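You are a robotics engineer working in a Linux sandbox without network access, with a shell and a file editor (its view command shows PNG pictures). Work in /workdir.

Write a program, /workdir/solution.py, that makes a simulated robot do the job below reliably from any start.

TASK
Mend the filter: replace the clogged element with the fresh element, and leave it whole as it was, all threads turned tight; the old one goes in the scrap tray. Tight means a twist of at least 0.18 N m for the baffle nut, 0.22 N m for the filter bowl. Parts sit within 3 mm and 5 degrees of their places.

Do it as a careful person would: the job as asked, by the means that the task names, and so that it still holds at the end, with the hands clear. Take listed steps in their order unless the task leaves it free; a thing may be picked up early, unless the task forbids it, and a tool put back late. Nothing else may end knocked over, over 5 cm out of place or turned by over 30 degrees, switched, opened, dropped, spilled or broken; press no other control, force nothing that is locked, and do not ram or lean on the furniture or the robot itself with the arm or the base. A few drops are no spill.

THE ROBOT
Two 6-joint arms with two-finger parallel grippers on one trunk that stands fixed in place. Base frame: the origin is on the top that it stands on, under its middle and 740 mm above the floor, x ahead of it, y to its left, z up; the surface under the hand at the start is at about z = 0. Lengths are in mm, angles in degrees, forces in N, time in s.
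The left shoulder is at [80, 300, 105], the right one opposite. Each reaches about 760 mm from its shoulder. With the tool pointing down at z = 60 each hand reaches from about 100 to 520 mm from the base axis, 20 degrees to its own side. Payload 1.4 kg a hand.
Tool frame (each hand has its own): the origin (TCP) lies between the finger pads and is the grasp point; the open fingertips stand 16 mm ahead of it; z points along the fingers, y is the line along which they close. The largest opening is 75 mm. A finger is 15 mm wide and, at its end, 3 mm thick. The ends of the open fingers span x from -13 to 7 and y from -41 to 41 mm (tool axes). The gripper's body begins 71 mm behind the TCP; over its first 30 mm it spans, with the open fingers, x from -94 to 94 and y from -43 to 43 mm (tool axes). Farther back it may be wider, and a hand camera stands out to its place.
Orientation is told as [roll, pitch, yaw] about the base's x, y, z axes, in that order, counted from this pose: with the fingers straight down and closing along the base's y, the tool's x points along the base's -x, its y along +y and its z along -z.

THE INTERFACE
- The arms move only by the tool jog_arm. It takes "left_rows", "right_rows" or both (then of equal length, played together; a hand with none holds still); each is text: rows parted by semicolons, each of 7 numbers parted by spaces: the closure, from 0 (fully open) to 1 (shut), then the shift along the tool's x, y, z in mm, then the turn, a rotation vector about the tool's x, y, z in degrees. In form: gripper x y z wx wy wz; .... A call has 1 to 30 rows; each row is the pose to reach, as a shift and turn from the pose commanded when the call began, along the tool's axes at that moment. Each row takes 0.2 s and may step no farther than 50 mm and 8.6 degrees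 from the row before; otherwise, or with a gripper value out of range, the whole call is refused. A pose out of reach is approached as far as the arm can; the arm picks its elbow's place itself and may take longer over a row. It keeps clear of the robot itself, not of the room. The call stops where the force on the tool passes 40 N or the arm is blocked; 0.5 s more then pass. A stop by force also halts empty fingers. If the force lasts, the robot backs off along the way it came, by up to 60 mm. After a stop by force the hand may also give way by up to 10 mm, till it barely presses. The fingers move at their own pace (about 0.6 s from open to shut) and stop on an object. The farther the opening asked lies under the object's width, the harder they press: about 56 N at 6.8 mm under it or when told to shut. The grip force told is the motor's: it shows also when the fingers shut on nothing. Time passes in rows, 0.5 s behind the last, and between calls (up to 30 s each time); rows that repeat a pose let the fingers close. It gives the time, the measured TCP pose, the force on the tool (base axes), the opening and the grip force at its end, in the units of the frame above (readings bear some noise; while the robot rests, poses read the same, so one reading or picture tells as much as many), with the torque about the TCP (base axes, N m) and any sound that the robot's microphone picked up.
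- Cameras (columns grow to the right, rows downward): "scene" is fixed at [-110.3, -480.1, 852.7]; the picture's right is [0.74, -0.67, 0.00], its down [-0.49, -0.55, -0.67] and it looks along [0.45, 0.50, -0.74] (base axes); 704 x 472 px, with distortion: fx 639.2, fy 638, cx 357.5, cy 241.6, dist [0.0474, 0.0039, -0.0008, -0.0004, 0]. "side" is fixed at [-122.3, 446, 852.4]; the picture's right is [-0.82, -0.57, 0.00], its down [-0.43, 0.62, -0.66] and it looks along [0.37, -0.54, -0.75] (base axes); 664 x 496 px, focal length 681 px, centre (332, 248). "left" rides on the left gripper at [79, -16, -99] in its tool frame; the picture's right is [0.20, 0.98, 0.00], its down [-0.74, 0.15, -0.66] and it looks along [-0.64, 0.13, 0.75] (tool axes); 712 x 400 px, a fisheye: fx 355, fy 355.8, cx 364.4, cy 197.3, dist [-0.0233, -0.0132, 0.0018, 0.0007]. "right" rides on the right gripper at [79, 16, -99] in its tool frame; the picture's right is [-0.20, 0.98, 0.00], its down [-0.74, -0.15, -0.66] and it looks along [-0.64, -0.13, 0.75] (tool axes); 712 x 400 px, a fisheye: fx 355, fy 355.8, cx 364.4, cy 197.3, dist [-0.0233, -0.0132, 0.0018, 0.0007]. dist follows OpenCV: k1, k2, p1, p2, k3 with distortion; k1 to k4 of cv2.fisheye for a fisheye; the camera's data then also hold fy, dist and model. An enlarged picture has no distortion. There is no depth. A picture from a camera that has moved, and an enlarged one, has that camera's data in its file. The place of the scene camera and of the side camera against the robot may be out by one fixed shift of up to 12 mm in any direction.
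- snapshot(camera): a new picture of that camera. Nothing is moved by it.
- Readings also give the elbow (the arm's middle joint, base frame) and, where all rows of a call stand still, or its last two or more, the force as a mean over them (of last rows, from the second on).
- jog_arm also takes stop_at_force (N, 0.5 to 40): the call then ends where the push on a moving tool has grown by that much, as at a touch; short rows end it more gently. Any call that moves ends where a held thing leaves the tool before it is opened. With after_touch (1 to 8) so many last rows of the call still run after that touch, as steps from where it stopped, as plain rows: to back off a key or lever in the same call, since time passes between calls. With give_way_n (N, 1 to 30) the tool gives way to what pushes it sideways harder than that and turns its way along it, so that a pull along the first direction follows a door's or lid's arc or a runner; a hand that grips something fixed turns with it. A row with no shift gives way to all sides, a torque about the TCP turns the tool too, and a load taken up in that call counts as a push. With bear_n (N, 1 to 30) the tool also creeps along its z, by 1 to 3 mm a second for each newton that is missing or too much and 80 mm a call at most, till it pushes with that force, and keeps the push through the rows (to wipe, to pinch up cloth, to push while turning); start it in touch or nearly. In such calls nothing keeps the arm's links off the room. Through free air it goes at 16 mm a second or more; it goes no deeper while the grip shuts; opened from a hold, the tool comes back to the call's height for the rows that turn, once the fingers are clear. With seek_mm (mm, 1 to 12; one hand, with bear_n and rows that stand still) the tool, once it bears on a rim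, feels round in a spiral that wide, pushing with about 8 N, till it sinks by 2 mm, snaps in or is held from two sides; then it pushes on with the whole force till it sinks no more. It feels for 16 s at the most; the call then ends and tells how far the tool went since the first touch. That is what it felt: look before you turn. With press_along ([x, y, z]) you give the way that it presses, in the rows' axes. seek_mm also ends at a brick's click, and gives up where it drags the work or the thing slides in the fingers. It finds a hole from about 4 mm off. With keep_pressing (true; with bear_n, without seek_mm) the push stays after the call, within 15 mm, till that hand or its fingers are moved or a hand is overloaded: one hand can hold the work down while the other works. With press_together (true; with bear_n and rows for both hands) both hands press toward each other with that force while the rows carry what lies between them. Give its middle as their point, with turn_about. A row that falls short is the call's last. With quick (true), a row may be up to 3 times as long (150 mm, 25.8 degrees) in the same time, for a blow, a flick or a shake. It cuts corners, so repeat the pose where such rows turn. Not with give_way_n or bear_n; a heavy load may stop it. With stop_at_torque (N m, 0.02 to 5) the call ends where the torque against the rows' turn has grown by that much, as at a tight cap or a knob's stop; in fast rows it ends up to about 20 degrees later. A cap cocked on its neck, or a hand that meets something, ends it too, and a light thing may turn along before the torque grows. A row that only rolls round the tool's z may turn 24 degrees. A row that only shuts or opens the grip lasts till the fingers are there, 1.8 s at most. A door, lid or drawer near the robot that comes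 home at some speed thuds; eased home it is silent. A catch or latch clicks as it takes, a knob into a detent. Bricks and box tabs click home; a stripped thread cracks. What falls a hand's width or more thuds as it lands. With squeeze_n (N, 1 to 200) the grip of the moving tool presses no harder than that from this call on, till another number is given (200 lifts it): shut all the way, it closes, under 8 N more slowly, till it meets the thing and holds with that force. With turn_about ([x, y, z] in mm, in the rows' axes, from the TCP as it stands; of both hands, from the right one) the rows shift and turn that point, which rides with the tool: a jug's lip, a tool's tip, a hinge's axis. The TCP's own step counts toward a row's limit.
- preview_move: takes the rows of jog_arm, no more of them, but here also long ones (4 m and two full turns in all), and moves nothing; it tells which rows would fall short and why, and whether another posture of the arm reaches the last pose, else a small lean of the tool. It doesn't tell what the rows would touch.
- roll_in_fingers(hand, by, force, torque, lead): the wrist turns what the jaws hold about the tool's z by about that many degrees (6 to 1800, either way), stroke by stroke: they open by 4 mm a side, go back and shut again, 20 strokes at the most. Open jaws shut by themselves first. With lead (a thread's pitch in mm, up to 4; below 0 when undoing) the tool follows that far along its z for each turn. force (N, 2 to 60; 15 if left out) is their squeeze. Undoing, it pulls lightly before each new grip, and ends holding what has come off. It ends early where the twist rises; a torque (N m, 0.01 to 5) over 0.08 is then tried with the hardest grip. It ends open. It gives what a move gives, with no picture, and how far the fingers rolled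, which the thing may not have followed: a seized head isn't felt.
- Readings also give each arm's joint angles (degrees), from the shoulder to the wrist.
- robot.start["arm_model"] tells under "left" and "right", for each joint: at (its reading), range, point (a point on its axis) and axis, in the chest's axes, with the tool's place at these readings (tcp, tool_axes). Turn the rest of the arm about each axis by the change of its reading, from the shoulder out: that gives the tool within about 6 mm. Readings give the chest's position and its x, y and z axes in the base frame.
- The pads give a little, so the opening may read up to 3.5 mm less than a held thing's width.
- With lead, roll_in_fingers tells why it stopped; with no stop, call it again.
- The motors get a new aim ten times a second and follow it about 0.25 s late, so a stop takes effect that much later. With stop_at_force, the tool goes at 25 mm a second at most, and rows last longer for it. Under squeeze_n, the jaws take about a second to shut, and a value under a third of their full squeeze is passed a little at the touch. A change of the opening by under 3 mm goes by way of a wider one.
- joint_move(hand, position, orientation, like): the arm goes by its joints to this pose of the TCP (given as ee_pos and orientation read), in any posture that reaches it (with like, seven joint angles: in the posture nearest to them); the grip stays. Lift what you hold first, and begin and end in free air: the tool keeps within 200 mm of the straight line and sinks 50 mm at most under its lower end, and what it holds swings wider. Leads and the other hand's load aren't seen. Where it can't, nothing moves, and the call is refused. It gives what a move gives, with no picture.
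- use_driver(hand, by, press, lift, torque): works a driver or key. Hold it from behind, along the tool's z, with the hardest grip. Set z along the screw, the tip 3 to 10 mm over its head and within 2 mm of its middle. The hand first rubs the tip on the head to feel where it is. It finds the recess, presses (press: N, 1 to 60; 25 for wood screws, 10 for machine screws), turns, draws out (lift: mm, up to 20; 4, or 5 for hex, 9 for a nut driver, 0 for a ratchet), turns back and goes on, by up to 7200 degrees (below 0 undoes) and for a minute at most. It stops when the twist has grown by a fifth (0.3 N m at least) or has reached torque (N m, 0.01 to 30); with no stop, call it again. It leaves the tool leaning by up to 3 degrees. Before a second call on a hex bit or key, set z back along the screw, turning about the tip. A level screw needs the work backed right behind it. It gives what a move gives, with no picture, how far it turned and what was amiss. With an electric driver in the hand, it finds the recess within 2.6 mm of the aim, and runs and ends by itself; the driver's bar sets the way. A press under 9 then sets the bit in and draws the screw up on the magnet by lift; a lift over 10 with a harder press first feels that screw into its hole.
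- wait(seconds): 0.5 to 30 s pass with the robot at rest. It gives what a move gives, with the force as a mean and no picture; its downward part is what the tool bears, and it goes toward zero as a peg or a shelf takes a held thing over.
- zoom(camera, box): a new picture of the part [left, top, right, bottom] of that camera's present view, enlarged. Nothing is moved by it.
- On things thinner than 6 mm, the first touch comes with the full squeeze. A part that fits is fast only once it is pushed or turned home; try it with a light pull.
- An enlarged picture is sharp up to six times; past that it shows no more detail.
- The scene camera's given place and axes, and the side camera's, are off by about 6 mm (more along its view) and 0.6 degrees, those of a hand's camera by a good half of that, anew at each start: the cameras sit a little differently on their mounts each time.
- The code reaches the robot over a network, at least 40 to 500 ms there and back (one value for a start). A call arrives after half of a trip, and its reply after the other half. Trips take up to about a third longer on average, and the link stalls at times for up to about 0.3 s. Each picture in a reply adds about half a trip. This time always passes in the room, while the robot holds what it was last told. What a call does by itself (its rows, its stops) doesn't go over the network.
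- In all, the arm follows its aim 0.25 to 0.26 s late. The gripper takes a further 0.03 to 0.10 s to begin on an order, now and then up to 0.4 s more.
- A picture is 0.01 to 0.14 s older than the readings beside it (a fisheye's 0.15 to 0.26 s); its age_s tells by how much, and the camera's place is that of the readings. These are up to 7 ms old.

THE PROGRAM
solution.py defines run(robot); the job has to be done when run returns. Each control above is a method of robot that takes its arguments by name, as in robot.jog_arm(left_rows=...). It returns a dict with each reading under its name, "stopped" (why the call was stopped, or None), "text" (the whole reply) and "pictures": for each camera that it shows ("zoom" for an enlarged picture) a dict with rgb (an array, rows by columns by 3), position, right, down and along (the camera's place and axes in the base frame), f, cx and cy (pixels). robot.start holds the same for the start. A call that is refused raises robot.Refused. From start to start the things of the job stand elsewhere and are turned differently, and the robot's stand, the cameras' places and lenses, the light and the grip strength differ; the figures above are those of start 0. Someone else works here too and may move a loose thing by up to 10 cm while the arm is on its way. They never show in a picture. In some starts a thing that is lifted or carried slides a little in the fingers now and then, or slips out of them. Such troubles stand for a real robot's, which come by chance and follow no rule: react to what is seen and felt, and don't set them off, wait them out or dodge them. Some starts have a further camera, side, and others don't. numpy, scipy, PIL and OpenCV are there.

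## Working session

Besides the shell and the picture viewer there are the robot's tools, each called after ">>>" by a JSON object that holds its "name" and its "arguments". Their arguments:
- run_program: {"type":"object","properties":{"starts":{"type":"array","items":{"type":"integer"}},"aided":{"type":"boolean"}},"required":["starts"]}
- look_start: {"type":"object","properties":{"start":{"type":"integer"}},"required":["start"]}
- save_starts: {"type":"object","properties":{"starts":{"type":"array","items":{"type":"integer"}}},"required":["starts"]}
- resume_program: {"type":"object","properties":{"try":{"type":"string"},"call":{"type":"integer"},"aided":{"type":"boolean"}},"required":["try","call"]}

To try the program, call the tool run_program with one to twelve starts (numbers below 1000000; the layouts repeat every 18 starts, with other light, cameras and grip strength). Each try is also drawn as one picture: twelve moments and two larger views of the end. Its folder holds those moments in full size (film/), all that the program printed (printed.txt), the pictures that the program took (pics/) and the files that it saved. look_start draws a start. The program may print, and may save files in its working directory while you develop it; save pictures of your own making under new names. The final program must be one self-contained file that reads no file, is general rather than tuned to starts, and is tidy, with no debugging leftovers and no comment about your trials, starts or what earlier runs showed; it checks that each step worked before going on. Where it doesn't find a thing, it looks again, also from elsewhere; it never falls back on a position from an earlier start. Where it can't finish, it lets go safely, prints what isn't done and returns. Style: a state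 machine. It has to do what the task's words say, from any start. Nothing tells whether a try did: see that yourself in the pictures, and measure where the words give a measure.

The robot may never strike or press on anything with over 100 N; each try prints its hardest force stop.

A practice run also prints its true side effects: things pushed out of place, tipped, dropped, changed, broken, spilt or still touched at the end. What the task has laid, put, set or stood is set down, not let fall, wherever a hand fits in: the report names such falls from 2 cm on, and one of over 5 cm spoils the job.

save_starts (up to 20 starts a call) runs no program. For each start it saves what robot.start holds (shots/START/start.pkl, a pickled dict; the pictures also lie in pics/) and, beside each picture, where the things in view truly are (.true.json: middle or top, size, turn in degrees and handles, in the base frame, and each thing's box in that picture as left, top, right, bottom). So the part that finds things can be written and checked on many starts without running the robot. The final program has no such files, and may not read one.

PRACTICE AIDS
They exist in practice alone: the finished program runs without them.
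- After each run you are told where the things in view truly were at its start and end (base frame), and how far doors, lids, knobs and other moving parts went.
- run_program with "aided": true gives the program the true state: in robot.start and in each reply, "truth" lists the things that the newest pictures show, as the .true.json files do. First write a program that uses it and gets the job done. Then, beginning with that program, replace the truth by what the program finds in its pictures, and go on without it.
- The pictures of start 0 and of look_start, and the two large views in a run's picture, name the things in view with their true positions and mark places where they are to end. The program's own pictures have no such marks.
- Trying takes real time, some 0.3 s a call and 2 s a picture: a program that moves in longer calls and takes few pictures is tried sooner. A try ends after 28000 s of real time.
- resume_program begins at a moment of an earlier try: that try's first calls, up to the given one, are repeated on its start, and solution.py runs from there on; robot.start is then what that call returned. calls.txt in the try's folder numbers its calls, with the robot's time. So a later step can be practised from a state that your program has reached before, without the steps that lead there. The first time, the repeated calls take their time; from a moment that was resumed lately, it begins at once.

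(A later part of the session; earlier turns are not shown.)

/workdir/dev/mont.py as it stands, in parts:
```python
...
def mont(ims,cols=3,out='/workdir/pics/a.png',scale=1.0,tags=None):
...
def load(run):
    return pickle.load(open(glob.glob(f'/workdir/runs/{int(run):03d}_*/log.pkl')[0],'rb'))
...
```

```bash
cd /workdir/dev; cat src/05_scene.py; cat dbg.py x1.py off.py tru.py mont.py
```

```text
# ---------------------------------------------------------------- the scene

LINK_RADIUS = 50.0
GOOD_FIT = 0.55


def link_points(joints, tools):
    """Points along the axes of the upper arm, and along those from the elbow to the gripper's body."""
    body = apply(tools, [[-44, 0, -125]])[..., 0, :]
    def along(a, b, count):
        return np.linspace(a, b, count, axis=-2)
    upper = along(joints[..., 1, :], joints[..., 2, :], 7)
    lower = np.concatenate([along(joints[..., 2, :], joints[..., 3, :], 7), along(joints[..., 4, :], body, 3)], -2)
    return upper, lower


def least_gap(a, b):
    return np.linalg.norm(a[..., :, None, :] - b[..., None, :, :], axis=-1).min((-1, -2))


class Scene:
    """What is known of the things on the table; finds them in views and finds ways between them."""

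    def __init__(self, hands):
        self.hands = hands
        self.filter, self.tray = make_filter(), make_tray()
        self.bowl, self.nut = make_bowl(), make_nut()
        self.clogged = make_element("clogged element", "brown", DARK, DARK, mounted=True)
        self.fresh = make_element("fresh element", "white", PALE, BRIGHT, mounted=False)
        self.leaflet = Thing("leaflet", [board_distance], leaflet_edges)
        self.parts = [self.bowl, self.nut, self.clogged, self.fresh]
        self.things = [self.filter, self.tray, self.leaflet, *self.parts,
                       Thing("mast", [cylinder(48, 0, 90), cylinder(28, 0, 800)], frame=pose())]
        self.things += [Thing("shoulder", [cylinder(45, 0, 140), block(38, 102, 0, 6)], frame=pose(hand.chain.base))
                        for hand in hands]

    def distance(self, points, without=()):
        return np.minimum.reduce([thing.distance(points) for thing in self.things
                                  if thing.frame is not None and thing not in without])

    def assembly(self):
        return [self.filter] + [part for part in self.parts if part.mounted]

    def on_axis(self, height):
        return self.filter.frame[:3, 3] + height * Z

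    # ------------------------------------------------------------ seeing

    def edges_seen(self, view, thing, edges=None):
        """Gives, for a pose of the thing, its edges that nothing known hides in the view."""
        def edges_at(frame):
            inverse = np.linalg.inv(frame)
            def solid(points):
                gaps = [self.distance(points, [thing]), *(hand.finger_distance(points) for hand in self.hands)]
                return np.minimum.reduce(gaps + [thing.own_distance(points @ inverse[:3, :3].T + inverse[:3, 3])])
            own = (edges or thing.edges)(apply(inverse, [view.eye])[0])
            return unhidden(moved_edges(frame, own), view.eye, solid)
        return edges_at

    def match(self, view, thing, frames, reach, edges=None):
        """Fit a thing that rests on the table in about one of some poses, give or take a reach."""
        edges_at = self.edges_seen(view, thing, edges)
        step = max(reach / 9, 1.5)
        shifts = grid(span(reach, step), span(reach, step), [0])
        best, start = 0.0, None
        for frame in frames:
            seen = edges_at(frame)
            if len(seen) >= 15:
                scores = contrasts(view, seen, pose(shifts), step) * np.sqrt(len(seen))
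                if scores.max() > best:
                    best, start = scores.max(), pose(shifts[scores.argmax()]) @ frame
        if start is None:
            return None
        fit = fit_edges(view, edges_at, start, spread_of(8, 8, 4, 2, 2, 4), start[:3, 3], np.full(6, 1e-6))
        return fit if fit.quality > GOOD_FIT and fit.count >= 25 else None

    def search(self, view, thing, edges=None):
        """Look for a thing all over the table; gives the best fit or None."""
        fits = []
        spots = view.blobs(*thing.blob)
        spots = spots[self.distance(spots + 8 * Z, [thing]) > 3]
        rays = spots[:, None] + unit(view.eye - spots)[:, None] * np.arange(20, 400, 8.0)[:, None]
        if self.leaflet.frame is not None and len(spots):
            spots = spots[self.leaflet.distance(rays).min(1) > -15]
        for spot in spots[:5]:
            fit = self.match(view, thing, upright(spot, np.array(thing.yaws)), thing.blob.radius, edges)
            if fit:
                fits.append(fit)
        return max(fits, key=lambda fit: fit.quality * np.sqrt(fit.count), default=None)

    def find_leaflet(self, views):
        """Lay the board's outline over all views at once, allowing each camera a little error."""
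        axes = np.arange(300, 720, 12.0), span(300, 15), span(30, 5)
        trials = grid(*axes)
        frames = upright(trials * [1, 1, 0], trials[:, 2])
        middle = pose(500 * X)
        total = 0
        for view in views:
            scores = contrasts(view, moved_edges(middle, leaflet_edges()), frames @ np.linalg.inv(middle), 10)
            scores = scores.reshape([len(axis) for axis in axes])
            total = total + scores + maximum_filter(scores, 3)
        self.leaflet.frame = frames[total.argmax()]

    # ------------------------------------------------------------ keeping clear

    def clearance(self, hand, tools, opening, without=()):
        """For each tool pose, the least gap between the arm with its load and anything else."""
        angles, reached = hand.solve(tools)
        joints = hand.chain.forward(angles + hand.errors[:6])[1] + hand.errors[6:9]
        upper, lower = link_points(joints, tools)
        points = apply(tools, hand_points(opening))
        without = [*without, hand.load]
        gaps = [self.distance(points, without).min(1), points[..., 2].min(1) + 12,
                self.distance(lower, without).min(1) - LINK_RADIUS, least_gap(points[:, -32:], upper) - 32]
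        if hand.load:
            gaps.append(self.distance(apply(tools @ np.linalg.inv(hand.hold), hand.load.skin()), without).min(1) + 6)
        for other in self.hands:
            if other is not hand:
                links = np.concatenate([*link_points(other.joints, other.tool),
                                        apply(other.tool, [[0, 0, -30], [-50, 0, -70], [60, 0, -95]])])
                gaps += [least_gap(points[:, ::3], links) - LINK_RADIUS, least_gap(lower, links) - 2 * LINK_RADIUS]
        return np.where(reached, np.minimum.reduce(gaps), -100.0)

    def best_yaw(self, hand, foot, hold, heights, opening, without=()):
        """How best to turn a hand that holds a part over a spot at several heights: (merit, yaw)."""
        aside = span(75, 15)
        yaws = bearing(foot - hand.chain.base) + aside
        tools = upright(foot + np.multiply.outer(heights, Z)[:, None], yaws) @ hold
        gaps = self.clearance(hand, tools.reshape(-1, 4, 4), opening, without).reshape(len(heights), -1).min(0)
        merits = np.minimum(gaps, 12 + 0.2 * np.minimum(gaps - 12, 40)) - 0.03 * np.abs(aside)
        return merits.max(), yaws[merits.argmax()]

    def route(self, hand, goal, wanted=16.0):
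        """Tool poses that lead up, across and down to a goal, no higher or wider than need be."""
        start = hand.tool
        way = (goal - start)[:3, 3] * [1, 1, 0]
        opening = hand.opening if hand.load else FULL_OPENING * (1 - hand.closure)
        best_cost, best = np.inf, None
        for rise, aside in sorted(product((0, 15, 35, 60, 90), (0, 60, -60, 120, -120)), key=lambda o: o[0] + abs(o[1]) / 2):
            detour = rise + abs(aside) / 2
            if detour >= best_cost:
                break
            level = max(start[2, 3], goal[2, 3]) + rise
            ends = [raised(end, level - end[2, 3]) for end in (start, goal)]
            across = between(*ends, 5.0)
            middle = pose(aside * np.cross(Z, unit(way))) @ across[(len(across) - 1) // 2]
            corners = [hand.within_reach(corner) for corner in (ends[0], middle, ends[1])]
            if any(corner is None for corner in corners):
                continue
            corners = [start, *corners, goal]
            tools = np.concatenate([between(a, b, 18.0) for a, b in zip(corners, corners[1:])
                                    if np.abs(difference(a, b)).max() > 0.5] + [goal[None]])
            gaps = self.clearance(hand, tools, opening)
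            allowed = min(3.0, gaps[0] - 2, gaps[-1] - 2)
            cost = detour + 0.5 * (np.maximum(wanted - gaps, 0) ** 2).sum()
            if gaps.min() >= max(allowed, -30) and cost < best_cost:
                best_cost, best = cost, tools
        if best is None:
            raise Setback(f"there is no free way for the {hand.side} hand")
        return best

    def parking_spot(self, hand):
        """A bare patch of table near the filter where the hand can set its load down and take it up again."""
        part = hand.load
        spots = grid(np.arange(100, 420, 15.0), span(360, 15), [0])
        reach = np.linalg.norm(spots - hand.chain.base, axis=1)
        low = self.distance(spots + 3 * Z, [part])
        room = self.distance(spots + 30 * Z, [part, self.leaflet])
        merits = (np.minimum(low, 70) + np.minimum(room, 115) - 0.25 * np.linalg.norm(spots - self.on_axis(0), axis=1)
                  - 0.5 * np.maximum(np.abs(reach - 260) - 50, 0))
        merits[low < part.radius + 20] = -np.inf
        options = []
        for index in np.argsort(-merits)[:60:2]:
            merit, yaw = self.best_yaw(hand, spots[index], hand.hold, [0, 50, 90], part.opening)
            options.append((merit, upright(spots[index], yaw)))
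            if merit > 14:
                break
        merit, spot = max(options, key=lambda option: option[0])
        if merit < 4:
            raise Setback(f"there is no room for the {part.name}")
        return spot


# ---- development only
import pickle, time
np.set_printoptions(suppress=True, precision=1, linewidth=200)
def say(*a):
    with open('log.txt','a') as f: print(*a,file=f)
class Spy:
    """records pictures and the truth"""
    def __init__(s,robot):
        s.robot=robot; s.start=robot.start; s.Refused=robot.Refused; s.last=robot.start; s.shots=[]; s.n=0; s.truth={}; s.note(robot.start); s.context=lambda:{}
    def note(s,r):
        for t in r.get('truth',[]):
            if 'centre' in t: s.truth[t['name']]=t
    def __getattr__(s,name):
        def call(**kw):
            r=getattr(s.robot,name)(**kw); s.n+=1; s.note(r)
            if 'right_ee_pos' in r: s.last=r
            if name in('snapshot','zoom'):
                p=dict(r['pictures']['zoom' if name=='zoom' else kw['camera']]); p['png']=cv2.imencode('.png',p.pop('rgb'))[1]
                s.shots.append(dict(n=s.n,cam=kw['camera'],pic=p,read={k:v for k,v in s.last.items() if k not in('pictures','truth','text','arm_model')},truth=dict(s.truth),**s.context()))
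            elif r.get('stopped'): say('  !',s.n,r['stopped'][:90])
            return r
        return call
    def save(s): pickle.dump(dict(start={k:v for k,v in s.start.items() if k!='pictures'},shots=s.shots),open('log.pkl','wb'))
def run(robot):
    robot=Spy(robot)
    try:
        H=[Hand(robot,s) for s in('right','left')]
        robot.context=lambda:dict(tools={h.side:h.tool for h in H},mounts={h.side:h.mount for h in H})
        for h,s in zip(H,(1,-1)):
            az=bearing(h.tool[:3,3]-h.chain.base)
            h.go(tool_pose(h.chain.base+195*heading(az)+160*Z,az),30)
        for h,s in zip(H,(1,-1)):
            for yaw in (15,60,100):
                h.go(tool_pose(h.chain.base+190*heading(s*5)+160*Z,s*yaw),30); h.snapshot()
            say(h.side,h.angles,h.tool[:3,3])
            h.go(tool_pose(h.chain.base+190*heading(-s*10)+160*Z,0),30)
            h.go(tool_pose(h.chain.base+190*heading(-s*45)+160*Z,-s*45),30); h.snapshot()
        robot.snapshot(camera='scene'); robot.snapshot(camera='side')
    finally: robot.save()
import sys,glob,pickle,time
from core import *
from tru import things,start
from mont import mont
np.set_printoptions(suppress=True,precision=1,linewidth=200)
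def load(run,s='*'):
    d=pickle.load(open(glob.glob(f'/workdir/runs/{int(run):03d}_start{s}/log.pkl')[0],'rb'))
    for x in d['shots']: x['pic']['rgb']=cv2.imdecode(x['pic']['png'],1)
    return d
def view_of(x,gain=None):
    p=x['pic']; c=x['cam']
    fr=x['tools'][c]@x['mounts'][c] if c in('left','right') else camera_frame(p)
    return View(p,fr,colour_gain(p) if gain is None else gain)
def overlay(rgb,view,pts,col=(255,0,255),up=1):
    im=np.ascontiguousarray(cv2.resize(rgb,None,fx=up,fy=up,interpolation=cv2.INTER_CUBIC))
    for p in view.project(np.asarray(pts)[:,:3]):
        if np.abs(p).max()<5000: cv2.circle(im,tuple(np.round(((p+.5)*up-.5)*16).astype(int)),20,col,-1,cv2.LINE_AA,4)
    return im
import json,glob,pickle,numpy as np
def things(s):
    T={}
    for f in glob.glob(f'/workdir/shots/{s}/pics/*.true.json'):
        for t in json.load(open(f))['things']:
            if 'centre' in t: T[t['name']]=t
    return T
def start(s): return pickle.load(open(f'/workdir/shots/{s}/start.pkl','rb'))
if __name__=='__main__':
  for s in list(range(18))+[18,19,20,30]:
    T=things(s); d=start(s); g=lambda n:[int(v) for v in T[n]['centre'][:2]] if n in T else None
    print(s,'F',g('filter bowl'),'E',g('fresh element'),'T',g('scrap tray'),'L',g('leaflet'),T['leaflet']['yaw'],'hands',np.round(d['left_ee_pos']).astype(int),np.round(d['right_ee_pos']).astype(int),'side' in d['pictures'])
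import sys,pickle,glob
from PIL import Image, ImageDraw
def mont(ims,cols=3,out='/workdir/pics/a.png',scale=1.0,tags=None):
    ims=[Image.fromarray(i) if not isinstance(i,Image.Image) else i for i in ims]
    ims=[i.resize((int(i.width*scale),int(i.height*scale)),Image.LANCZOS) if scale!=1 else i for i in ims]
    w=max(i.width for i in ims); rows=[ims[k:k+cols] for k in range(0,len(ims),cols)]
    hs=[max(i.height for i in r) for r in rows]
    W=Image.new('RGB',(w*min(cols,len(ims)),sum(hs))); y=0; k=0; D=ImageDraw.Draw(W)
    for r,h in zip(rows,hs):
        for j,i in enumerate(r):
            W.paste(i,(j*w,y))
            if tags: D.text((j*w+3,y+3),str(tags[k]),fill=(255,0,255))
            k+=1
        y+=h
    W.save(out)
def load(run):
    return pickle.load(open(glob.glob(f'/workdir/runs/{int(run):03d}_*/log.pkl')[0],'rb'))
if __name__=='__main__':
    L=load(sys.argv[1]); idx=eval(sys.argv[2]) if len(sys.argv)>2 else range(len(L))
    sc=float(sys.argv[3]) if len(sys.argv)>3 else 1
    cols=int(sys.argv[4]) if len(sys.argv)>4 else 3
    mont([L[i]['pic']['rgb'] for i in idx],cols=cols,scale=sc,tags=[f"{i} {L[i]['tag']}" for i in idx])
```

View /workdir/start0/pics/000_scene.png

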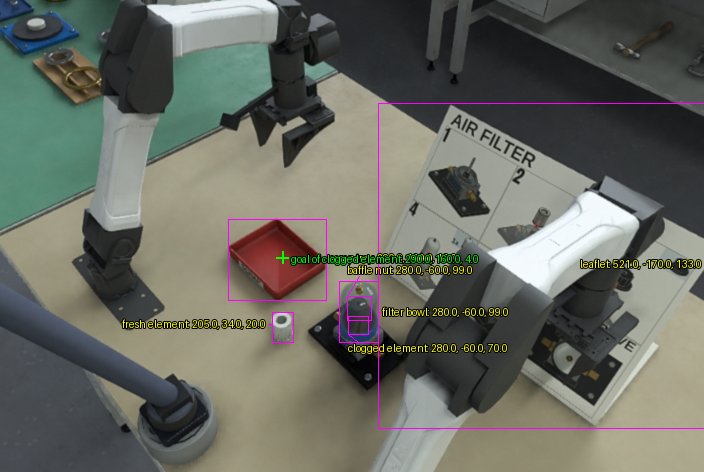

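```bash
cd /workdir/dev; cat lib0.py lib1.py e13.py e14.py t14.py; python3 tru.py; ls ../runs | tail -40
```

```text
import numpy as np, pickle, time, cv2
from PIL import Image
from scipy.spatial.transform import Rotation as Rot
R0=np.diag([-1.,1,-1])
def ori(rpy): return Rot.from_euler('xyz',rpy,degrees=True).as_matrix()@R0
def pose_R(yaw,tilt=0.,lean_dir=None):
    """tool down, yawed; fingers lean outward by tilt toward lean_dir"""
    ld=np.radians(yaw if lean_dir is None else lean_dir)
    ax=np.array([np.sin(ld),-np.cos(ld),0])
    return Rot.from_rotvec(ax*np.radians(tilt)).as_matrix()@ori([0,0,yaw])
np.set_printoptions(suppress=True)
def say(*a):
    with open('log.txt','a') as f: print(*a,file=f)
class Bot:
    def __init__(s,robot):
        s.r=robot; s.last=robot.start; s.g={'left':0.,'right':0.}; s.log=[]; s.n=0
    def call(s,name,**kw):
        t=time.time()
        r=getattr(s.r,name)(**kw); s.n+=1
        if 'right_ee_pos' in r: s.last=r
        return r
    def pose(s,h): return np.array(s.last[h+'_ee_pos'],float),ori(s.last[h+'_orientation'])
    def show(s,h,tag=''):
        r=s.last
        say(s.n,tag,'t',r['clock'],r[h+'_ee_pos'],r[h+'_orientation'],'F',r[h+'_ft_force'],'M',r[h+'_moment'],'w',r[h+'_gripper_width'],r[h+'_gripper_force'],'q',r[h+'_joint angles'],r['stopped'] or '')
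    def move(s,h,p,R,g=None,step=30,hold=1,**kw):
        if g is not None: s.g[h]=g
        p0,Rc=s.pose(h)
        d=Rc.T@(np.array(p,float)-p0); w=np.degrees(Rot.from_matrix(Rc.T@R).as_rotvec())
        n=int(max(1,np.ceil(np.linalg.norm(d)/step),np.ceil(np.linalg.norm(w)/7)))
        rows=[np.r_[s.g[h],d*min(i,n)/n,w*min(i,n)/n] for i in range(1,n+1+hold)]
        return s.rows(h,rows,**kw)
    def rows(s,h,rows,**kw):
        return s.call('jog_arm',**{h+'_rows':'; '.join(' '.join('%.3f'%v for v in r) for r in rows)},**kw)
    def snap(s,cam,tag):
        r=s.call('snapshot',camera=cam); p=r['pictures'][cam]
        s.log.append(dict(tag=tag,cam=cam,pic=p,read={k:v for k,v in s.last.items() if k!='pictures'},truth=r.get('truth')))
        return p
    def zoom(s,cam,box,tag):
        r=s.call('zoom',camera=cam,box=[int(b) for b in box]); p=r['pictures']['zoom']
        s.log.append(dict(tag=tag,cam=cam,box=box,pic=p,read={k:v for k,v in s.last.items() if k!='pictures'},truth=r.get('truth')))
        return p
    def zoom_at(s,cam,P,half,tag):
        p=s.r.start['pictures'][cam] if not hasattr(s,'cams') else s.cams[cam]
        d=np.array(P,float)-p['position']; z=d@p['along']
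        u=p['cx']+p['f']*d@p['right']/z; v=p['cy']+p['f']*d@p['down']/z; k=half*p['f']/z
        return s.zoom(cam,[u-k,v-k,u+k,v+k],tag)
    def save(s): pickle.dump(s.log,open('log.pkl','wb'))
def truth(r,name): return [x for x in r['truth'] if x['name']==name][0]
HC=dict(position=[0,0,0],right=[1,0,0],down=[0,1,0],along=[0,0,1],f=355.,fy=355.8,cx=364.4,cy=197.3,dist=[-0.0233,-0.0132,0.0018,0.0007],model='fisheye',rgb=np.zeros((400,712,3),np.uint8))
class Exp(Bot):
    def setup(s,h,F):
        s.h=h; s.F=np.array([F[0],F[1],0.]); s.CR=np.eye(3); s.Ct=-s.F
        s.az=np.degrees(np.arctan2(F[1]+(300 if h=='right' else -300),F[0]-60)); s.u=np.array([np.cos(np.radians(s.az)),np.sin(np.radians(s.az)),0])
    def calib(s):
        p=s.zoom(s.h,[200,90,560,290],'fingers')
        s.Rm,s.tm,info=fit_f(Cam(p),s.h,s.last[s.h+'_gripper_width'],G0); say('mount',(s.tm-mount(s.h)[1]).round(2),info['good'])
    def true(s):
        p,R=s.pose(s.h); return s.CR@p+s.Ct,s.CR@R
    def go(s,p,R,**kw):
        return s.move(s.h,s.CR.T@(np.array(p,float)-s.Ct),s.CR.T@R,**kw)
    def settle(s,p,R,n=3,tol=0.7,**kw):
        for i in range(n):
            s.go(p,R,**kw); a,b=s.true()
            if np.linalg.norm(a-p)<tol: break
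        s.tell('settled')
    def tell(s,tag):
        a,b=s.true(); r=s.last; h=s.h
        say(s.n,tag,'t',r['clock'],'p',a.round(1),'lean',np.degrees(b[:2,2]).round(1),'yaw %.0f'%np.degrees(np.arctan2(-b[1,0],-b[0,0])),'F',r[h+'_ft_force'],'M',r[h+'_moment'],'w',r[h+'_gripper_width'],r[h+'_gripper_force'],'q4 %.0f q6 %.0f'%(r[h+'_joint angles'][4],r[h+'_joint angles'][6]),r['stopped'] or '')
    def extra(s,r):
        say('   >>',[l for l in r['text'].split('\n') if not l.startswith(('left_','right_','chest','clock','right joints','left joints'))])
    def tr(s,r,*names):
        say('   truth',[(t['name'][:9],(np.array(t['centre'])-s.F).tolist(),t['yaw'],t['tilt']) for t in r.get('truth',[]) if any(n in t['name'] for n in names)])
    def look(s,model,tag='look',span=40,box=[170,0,560,220],update=True):
        c=Cam(s.zoom(s.h,box,tag)); k=c.f[0]/355
        a,b=s.true(); R,t,info=fit_cam(c,model,b@s.Rm,a+b@s.tm,span=int(span*k),Ls=(14,9,6,4,3,3))
        Rt=R@s.Rm.T; pt=t-Rt@s.tm
        say('   look',info['n'],'%.2f %.2f'%(info['good'],info['rms']),'shift',(pt-a).round(1),np.degrees(Rot.from_matrix(Rt@b.T).as_rotvec()).round(1))
        s.log[-1].update(R=R,t=t,Rm=s.Rm,tm=s.tm,pre=(b@s.Rm,a+b@s.tm))
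        if update and info['good']>0.55:
            p,Rr=s.pose(s.h); s.CR=Rt@Rr.T; s.Ct=pt-s.CR@p
    def roll(s,**kw):
        r=s.call('roll_in_fingers',hand=s.h,**kw); say('roll',kw); s.tell('rolled'); s.extra(r); s.g[s.h]=1-r[s.h+'_gripper_width']/75; return r
    def keep(s): say('STATE',repr(dict(F=s.F.tolist(),CR=Rot.from_matrix(s.CR).as_rotvec().round(5).tolist(),Ct=s.Ct.round(2).tolist(),Rm=Rot.from_matrix(s.Rm).as_rotvec().round(5).tolist(),tm=s.tm.round(2).tolist())),'calls',s.n)
    def restore(s,h,d):
        s.setup(h,d['F']); s.CR=Rot.from_rotvec(d['CR']).as_matrix(); s.Ct=np.array(d['Ct']); s.Rm=Rot.from_rotvec(d['Rm']).as_matrix(); s.tm=np.array(d['tm'])
    def grip(s,w,n=None,rows=1):
        s.g[s.h]=float(np.clip(1-w/75,0,1)); kw={} if n is None else dict(squeeze_n=n)
        r=s.rows(s.h,[np.r_[s.g[s.h],np.zeros(6)]]*rows,**kw); return r
    def turn(s,deg,dz=0.,step=8.,hold=0,**kw):
        n=int(np.ceil(abs(deg)/step))
        return s.rows(s.h,[np.r_[s.g[s.h],0,0,dz*min(i,n)/n,0,0,deg*min(i,n)/n] for i in range(1,n+1+hold)],**kw)
    def shift(s,d,n=1,hold=1,**kw):
        return s.rows(s.h,[np.r_[s.g[s.h],np.array(d,float)*min(i,n)/n,0,0,0] for i in range(1,n+1+hold)],**kw)
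    def box_on(s,P,m=10):
        c=Cam(HC); a,b=s.true(); uv=c.project(np.array(P,float),b@s.Rm,a+b@s.tm)
        lo=np.maximum(uv.min(0)-m,0); hi=np.minimum(uv.max(0)+m,[c.w,c.h]); return [lo[0],lo[1],hi[0],hi[1]]
    def see(s,model,top=147,**kw):
        return s.look(model,box=s.box_on([[45,70,0],[-45,70,0],[45,-70,0],[-45,-70,0],[0,0,top]]),**kw)
ST=dict(F=[280,-110,0],CR=[0.0426,-0.05697,0.00653],Ct=[-278.35,118.76,-10.71],Rm=[-0.51448,-0.63147,1.69337],tm=[81.36,18.44,-102.74])
def run(robot):
    b=Exp(robot); b.restore('right',ST); b.g['right']=1; az=b.az; h='right'; BOX=[200,0,520,300]
    try:
        for i in range(16):
            b.grip(45); r=b.go([0,-2,118-i*.44],pose_R(az+80)); b.grip(0,25); r=b.turn(160,0.44,stop_at_torque=0.1); b.tell('stroke'); b.tr(r,'nut')
            if r['stopped']: break
        b.keep()
        b.grip(45); r=b.go([0,-2,112],pose_R(az+60)); b.grip(0,50)
        for i in range(36):
            r=b.turn(3,hold=2); say(i,'M',r[h+'_moment'],'q6',r[h+'_joint angles'][6],'w',r[h+'_gripper_width'],r[h+'_gripper_force'],r['stopped']); b.tr(r,'nut')
            if 'crack' in r['text']: b.extra(r); break
    finally: b.save()
ST=dict(F=[280,-110,0],CR=[0.03882,-0.03871,0.0008],Ct=[-277.95,120.31,-5.85],Rm=[-0.51448,-0.63147,1.69337],tm=[81.36,18.44,-102.74])
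def run(robot):
    b=Exp(robot); b.restore('right',ST); b.g['right']=1; az=b.az; h='right'; BOX=[200,0,520,300]
    def nut(r): return np.array(truth(r,'filter bowl')['centre'])-b.F
    def wshift(d,**kw): return b.shift(b.true()[1].T@np.array(d,float),**kw)
    try:
        r=b.shift([0,0,-2]); r=b.turn(80); t0=0
        for off,tilt in (([0,2],0),([3,0],0),([0,-4],0),([-5,0],0),([0,0],4),([0,0],7)):
            say('== off',off,tilt)
            if tilt!=t0: r=b.rows(h,[[1,0,0,0,tilt-t0,0,0]]*2,turn_about=[0,0,48]); t0=tilt
            for i in range(6):
                e=np.r_[np.array(off)+48*b.true()[1][:2,2]*-1*(tilt>0),114]-nut(r)
                if abs(e[:2]).max()<.6 and abs(e[2])<2: break
                r=wshift(e*[.6,.6,.8])
            b.tell('above'); b.tr(r,'bowl')
            r=b.shift([0,0,0],n=10,bear_n=5); b.tell('press'); b.tr(r,'bowl')
            r=b.turn(80,bear_n=5); b.tell('turn'); b.tr(r,'bowl')
            z=b.true()[0][2]; r=b.shift([0,0,-13],n=2); dz=b.true()[0][2]-z; b.tell('pull %.1f'%dz); b.tr(r,'bowl'); a=0
            while nut(r)[2]<108 and a<190:
                r=b.turn(-20); a+=20
            r=b.shift([0,0,-3]); say('undone',a); b.tr(r,'bowl')
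            if nut(r)[2]<108: break
            r=b.turn(a-80+.1)
    finally: b.save()
from off import *
class R: pass
def scene_for(s,x=None):
    r=R(); r.start=start(s); H=[Hand(r,k) for k in('right','left')]; return Scene(H)
def pose_hands(S,x):
    for h in S.hands: h.read(x['read']); h.tool=x['tools'][h.side]
closed=lambda eye:np.concatenate([filter_edges(eye),moved_edges(pose(50*Z),ring_edges(eye))])
if __name__=='__main__':
  for s in (4,8,11,12,16):
    d=load(23,s); S=scene_for(s); T=things(s); L=T['leaflet']; S.leaflet.frame=upright([*L['centre'][:2],0],L['yaw']+90)
    for h in S.hands:
        m=h.mount.copy(); V=[view_of(x,h.gain) for x in d['shots'] if x['cam']==h.side]; ok=h.find_fingers(V); print(s,h.side,ok,difference(h.mount,m),end=' ')
    print()
    for i in (0,1,2,4,5,6,8,9):
        x=d['shots'][i]; pose_hands(S,x); v=view_of(x); out=[]; t=time.time()
        for th,n,e in((S.filter,'filter bowl',closed),(S.tray,'scrap tray',None),(S.fresh,'fresh element',None)):
            f=S.search(v,th,e)
            out.append('%s %s y%.0f q%.2f n%d'%(th.name[:4],(f.frame[:3,3]-[*T[n]['centre'][:2],0]).round(),bearing(f.frame[:3,0]),f.quality,f.count) if f else '-')
        print('  ',i,' | '.join(out),'%.1fs'%(time.time()-t))
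0 F [280, -60] E [205, 34] T [290, 160] L [521, -170] -87.0 hands [398 296 113] [ 398 -296  120] True
1 F [280, -110] E [399, -196] T [290, 110] L [621, -136] -86.0 hands [395 296 118] [ 396 -296  124] True
2 F [180, -10] E [59, -68] T [190, 210] L [391, 44] -85.0 hands [400 300 110] [ 399 -296  119] True
3 F [280, -10] E [197, -160] T [290, 210] L [478, 9] -91.0 hands [395 297 114] [ 397 -296  121] True
4 F [230, -110] E [274, -221] T [240, 110] L [510, -205] -104.0 hands [396 297 113] [ 389 -220  119] True
5 F [280, -10] E [169, -119] T [290, 210] L [627, -60] -85.0 hands [400 296 102] [ 398 -296  119] True
6 F [280, -10] E [366, -116] T [290, 210] L [583, -7] -82.0 hands [399 296 112] [ 398 -296  119] True
7 F [280, -110] E [398, -97] T [290, 110] L [554, -220] -91.0 hands [399 296 113] [ 398 -297  120] True
8 F [280, -10] E [224, -116] T [290, 210] L [529, 96] -72.0 hands [306 296 130] [ 397 -297  126] True
9 F [280, -10] E [265, -134] T [290, 210] L [500, -35] -89.0 hands [393 296 119] [ 388 -220  124] True
10 F [230, -10] E [174, -126] T [240, 210] L [470, 7] -86.0 hands [396 297 118] [ 399 -296  119] True
11 F [180, -60] E [146, -235] T [190, 160] L [455, -118] -85.0 hands [397 296 118] [ 308 -297  124] True
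12 F [230, 40] E [168, -110] T [240, 260] L [492, -83] -84.0 hands [394 297 113] [ 399 -296  119] True
13 F [280, -110] E [163, -80] T [290, 110] L [626, -180] -84.0 hands [394 296 113] [ 399 -297  119] True
14 F [280, -60] E [355, 11] T [290, 160] L [536, -121] -90.0 hands [398 296 105] [ 399 -296  117] True
15 F [230, -60] E [224, -187] T [240, 160] L [490, -196] -95.0 hands [396 296 115] [ 388 -221  122] True
16 F [280, -110] E [397, -87] T [290, 110] L [591, -10] -107.0 hands [398 297 110] [ 398 -296  116] True
17 F [280, -60] E [137, -254] T [290, 160] L [606, -99] -96.0 hands [399 296 113] [ 398 -296  120] True
18 F [280, -60] E [205, 34] T [290, 160] L [521, -170] -87.0 hands [397 297 113] [ 398 -296  121] True
19 F [280, -110] E [399, -196] T [290, 110] L [621, -136] -86.0 hands [395 296 118] [ 396 -296  125] True
20 F [180, -10] E [59, -68] T [190, 210] L [391, 44] -85.0 hands [398 300 113] [ 399 -296  119] True
30 F [230, 40] E [168, -110] T [240, 260] L [492, -83] -84.0 hands [394 296 113] [ 398 -296  119] True
002_start3
003_start3
004_start1
004_start11
004_start13
004_start2
004_start6
004_start8
005_start1
005_start11
005_start3
006_start3
007_start1
008_start1
009_start1
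009_start10
010_start1
011_start1
012_start1
013_start1
014_start1
015_start1
016_start1
017_start1
018_start1
019_start1
020_start1
021_start1
023_start11
023_start12
023_start16
023_start2
023_start4
023_start8
```

```bash
cd /workdir/dev; python3 - <<'E'
import mont,glob,pickle
for r in (1,2,3,13,14,15):
    try:
        L=mont.load(r); print(r,[(i,x['tag'],x['cam']) for i,x in enumerate(L)])
    except Exception as e: print(r,e)
E
ls /workdir/pics | head -50; ls /workdir/shots/3/pics
```

```text
1 list index out of range
2 list index out of range
3 [(0, 'a', 'right'), (1, 'over', 'right'), (2, 'over shut', 'right'), (3, 'over2', 'right'), (4, 'z', 'right'), (5, 's', 'scene'), (6, 's', 'side'), (7, 'roll', 'right'), (8, 'roll', 'right')]
13 [(0, 'lift', 'right'), (1, 'lift', 'right'), (2, 'lift', 'right'), (3, 'parked', 'right'), (4, 'parked', 'right')]
14 [(0, 'look', 'right'), (1, 'look', 'right'), (2, 'look', 'right'), (3, 'look', 'right'), (4, 'look', 'right')]
15 [(0, 'look', 'right'), (1, 'held', 'right'), (2, 'parked', 'right'), (3, 'look', 'right'), (4, 'look', 'right'), (5, 'look', 'right'), (6, 'look', 'right'), (7, 'held', 'right'), (8, 'look', 'right'), (9, 'look', 'right'), (10, 'look', 'right'), (11, 'look', 'right'), (12, 'look', 'right'), (13, 'look', 'right')]
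a.png
m_scene0.png
m_scene1.png
m_side0.png
m_side1.png
000_left.json
000_left.png
000_left.true.json
000_right.json
000_right.png
000_right.true.json
000_scene.json
000_scene.png
000_scene.true.json
000_side.json
000_side.png
000_side.true.json
```

View /workdir/shots/3/pics/000_scene.png

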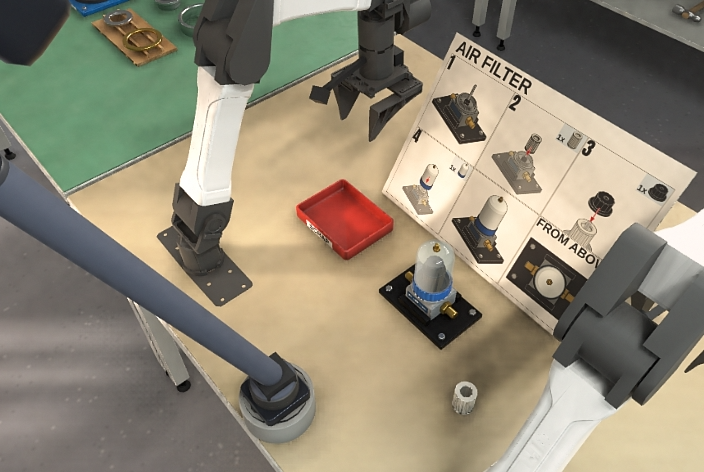

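```bash
cd /workdir/dev; python3 - <<'E'
import mont
a=mont.load(13); b=mont.load(14); c=mont.load(15)
ims=[a[0],a[2],a[3],a[4],b[0],c[0],c[1],c[2],c[3],c[7],c[8],c[10]]
mont.mont([x['pic']['rgb'] for x in ims],cols=4,scale=0.55,tags=[f"{i} {x['tag']}" for i,x in enumerate(ims)])
print(a[0].keys(), a[0]['read'].keys())
E
```

```text
dict_keys(['tag', 'cam', 'box', 'pic', 'read', 'truth', 'R', 't', 'Rm', 'tm', 'pre']) dict_keys(['stopped', 'text', 'clock', 'left_ee_pos', 'left_orientation', 'left_ft_force', 'left_moment', 'left_gripper_width', 'left_gripper_force', 'left_joint angles', 'left_elbow', 'right_ee_pos', 'right_orientation', 'right_ft_force', 'right_moment', 'right_gripper_width', 'right_gripper_force', 'right_joint angles', 'right_elbow', "right joints allow a turn about the tool's z of", 'chest position', 'chest axes', 'truth'])
```

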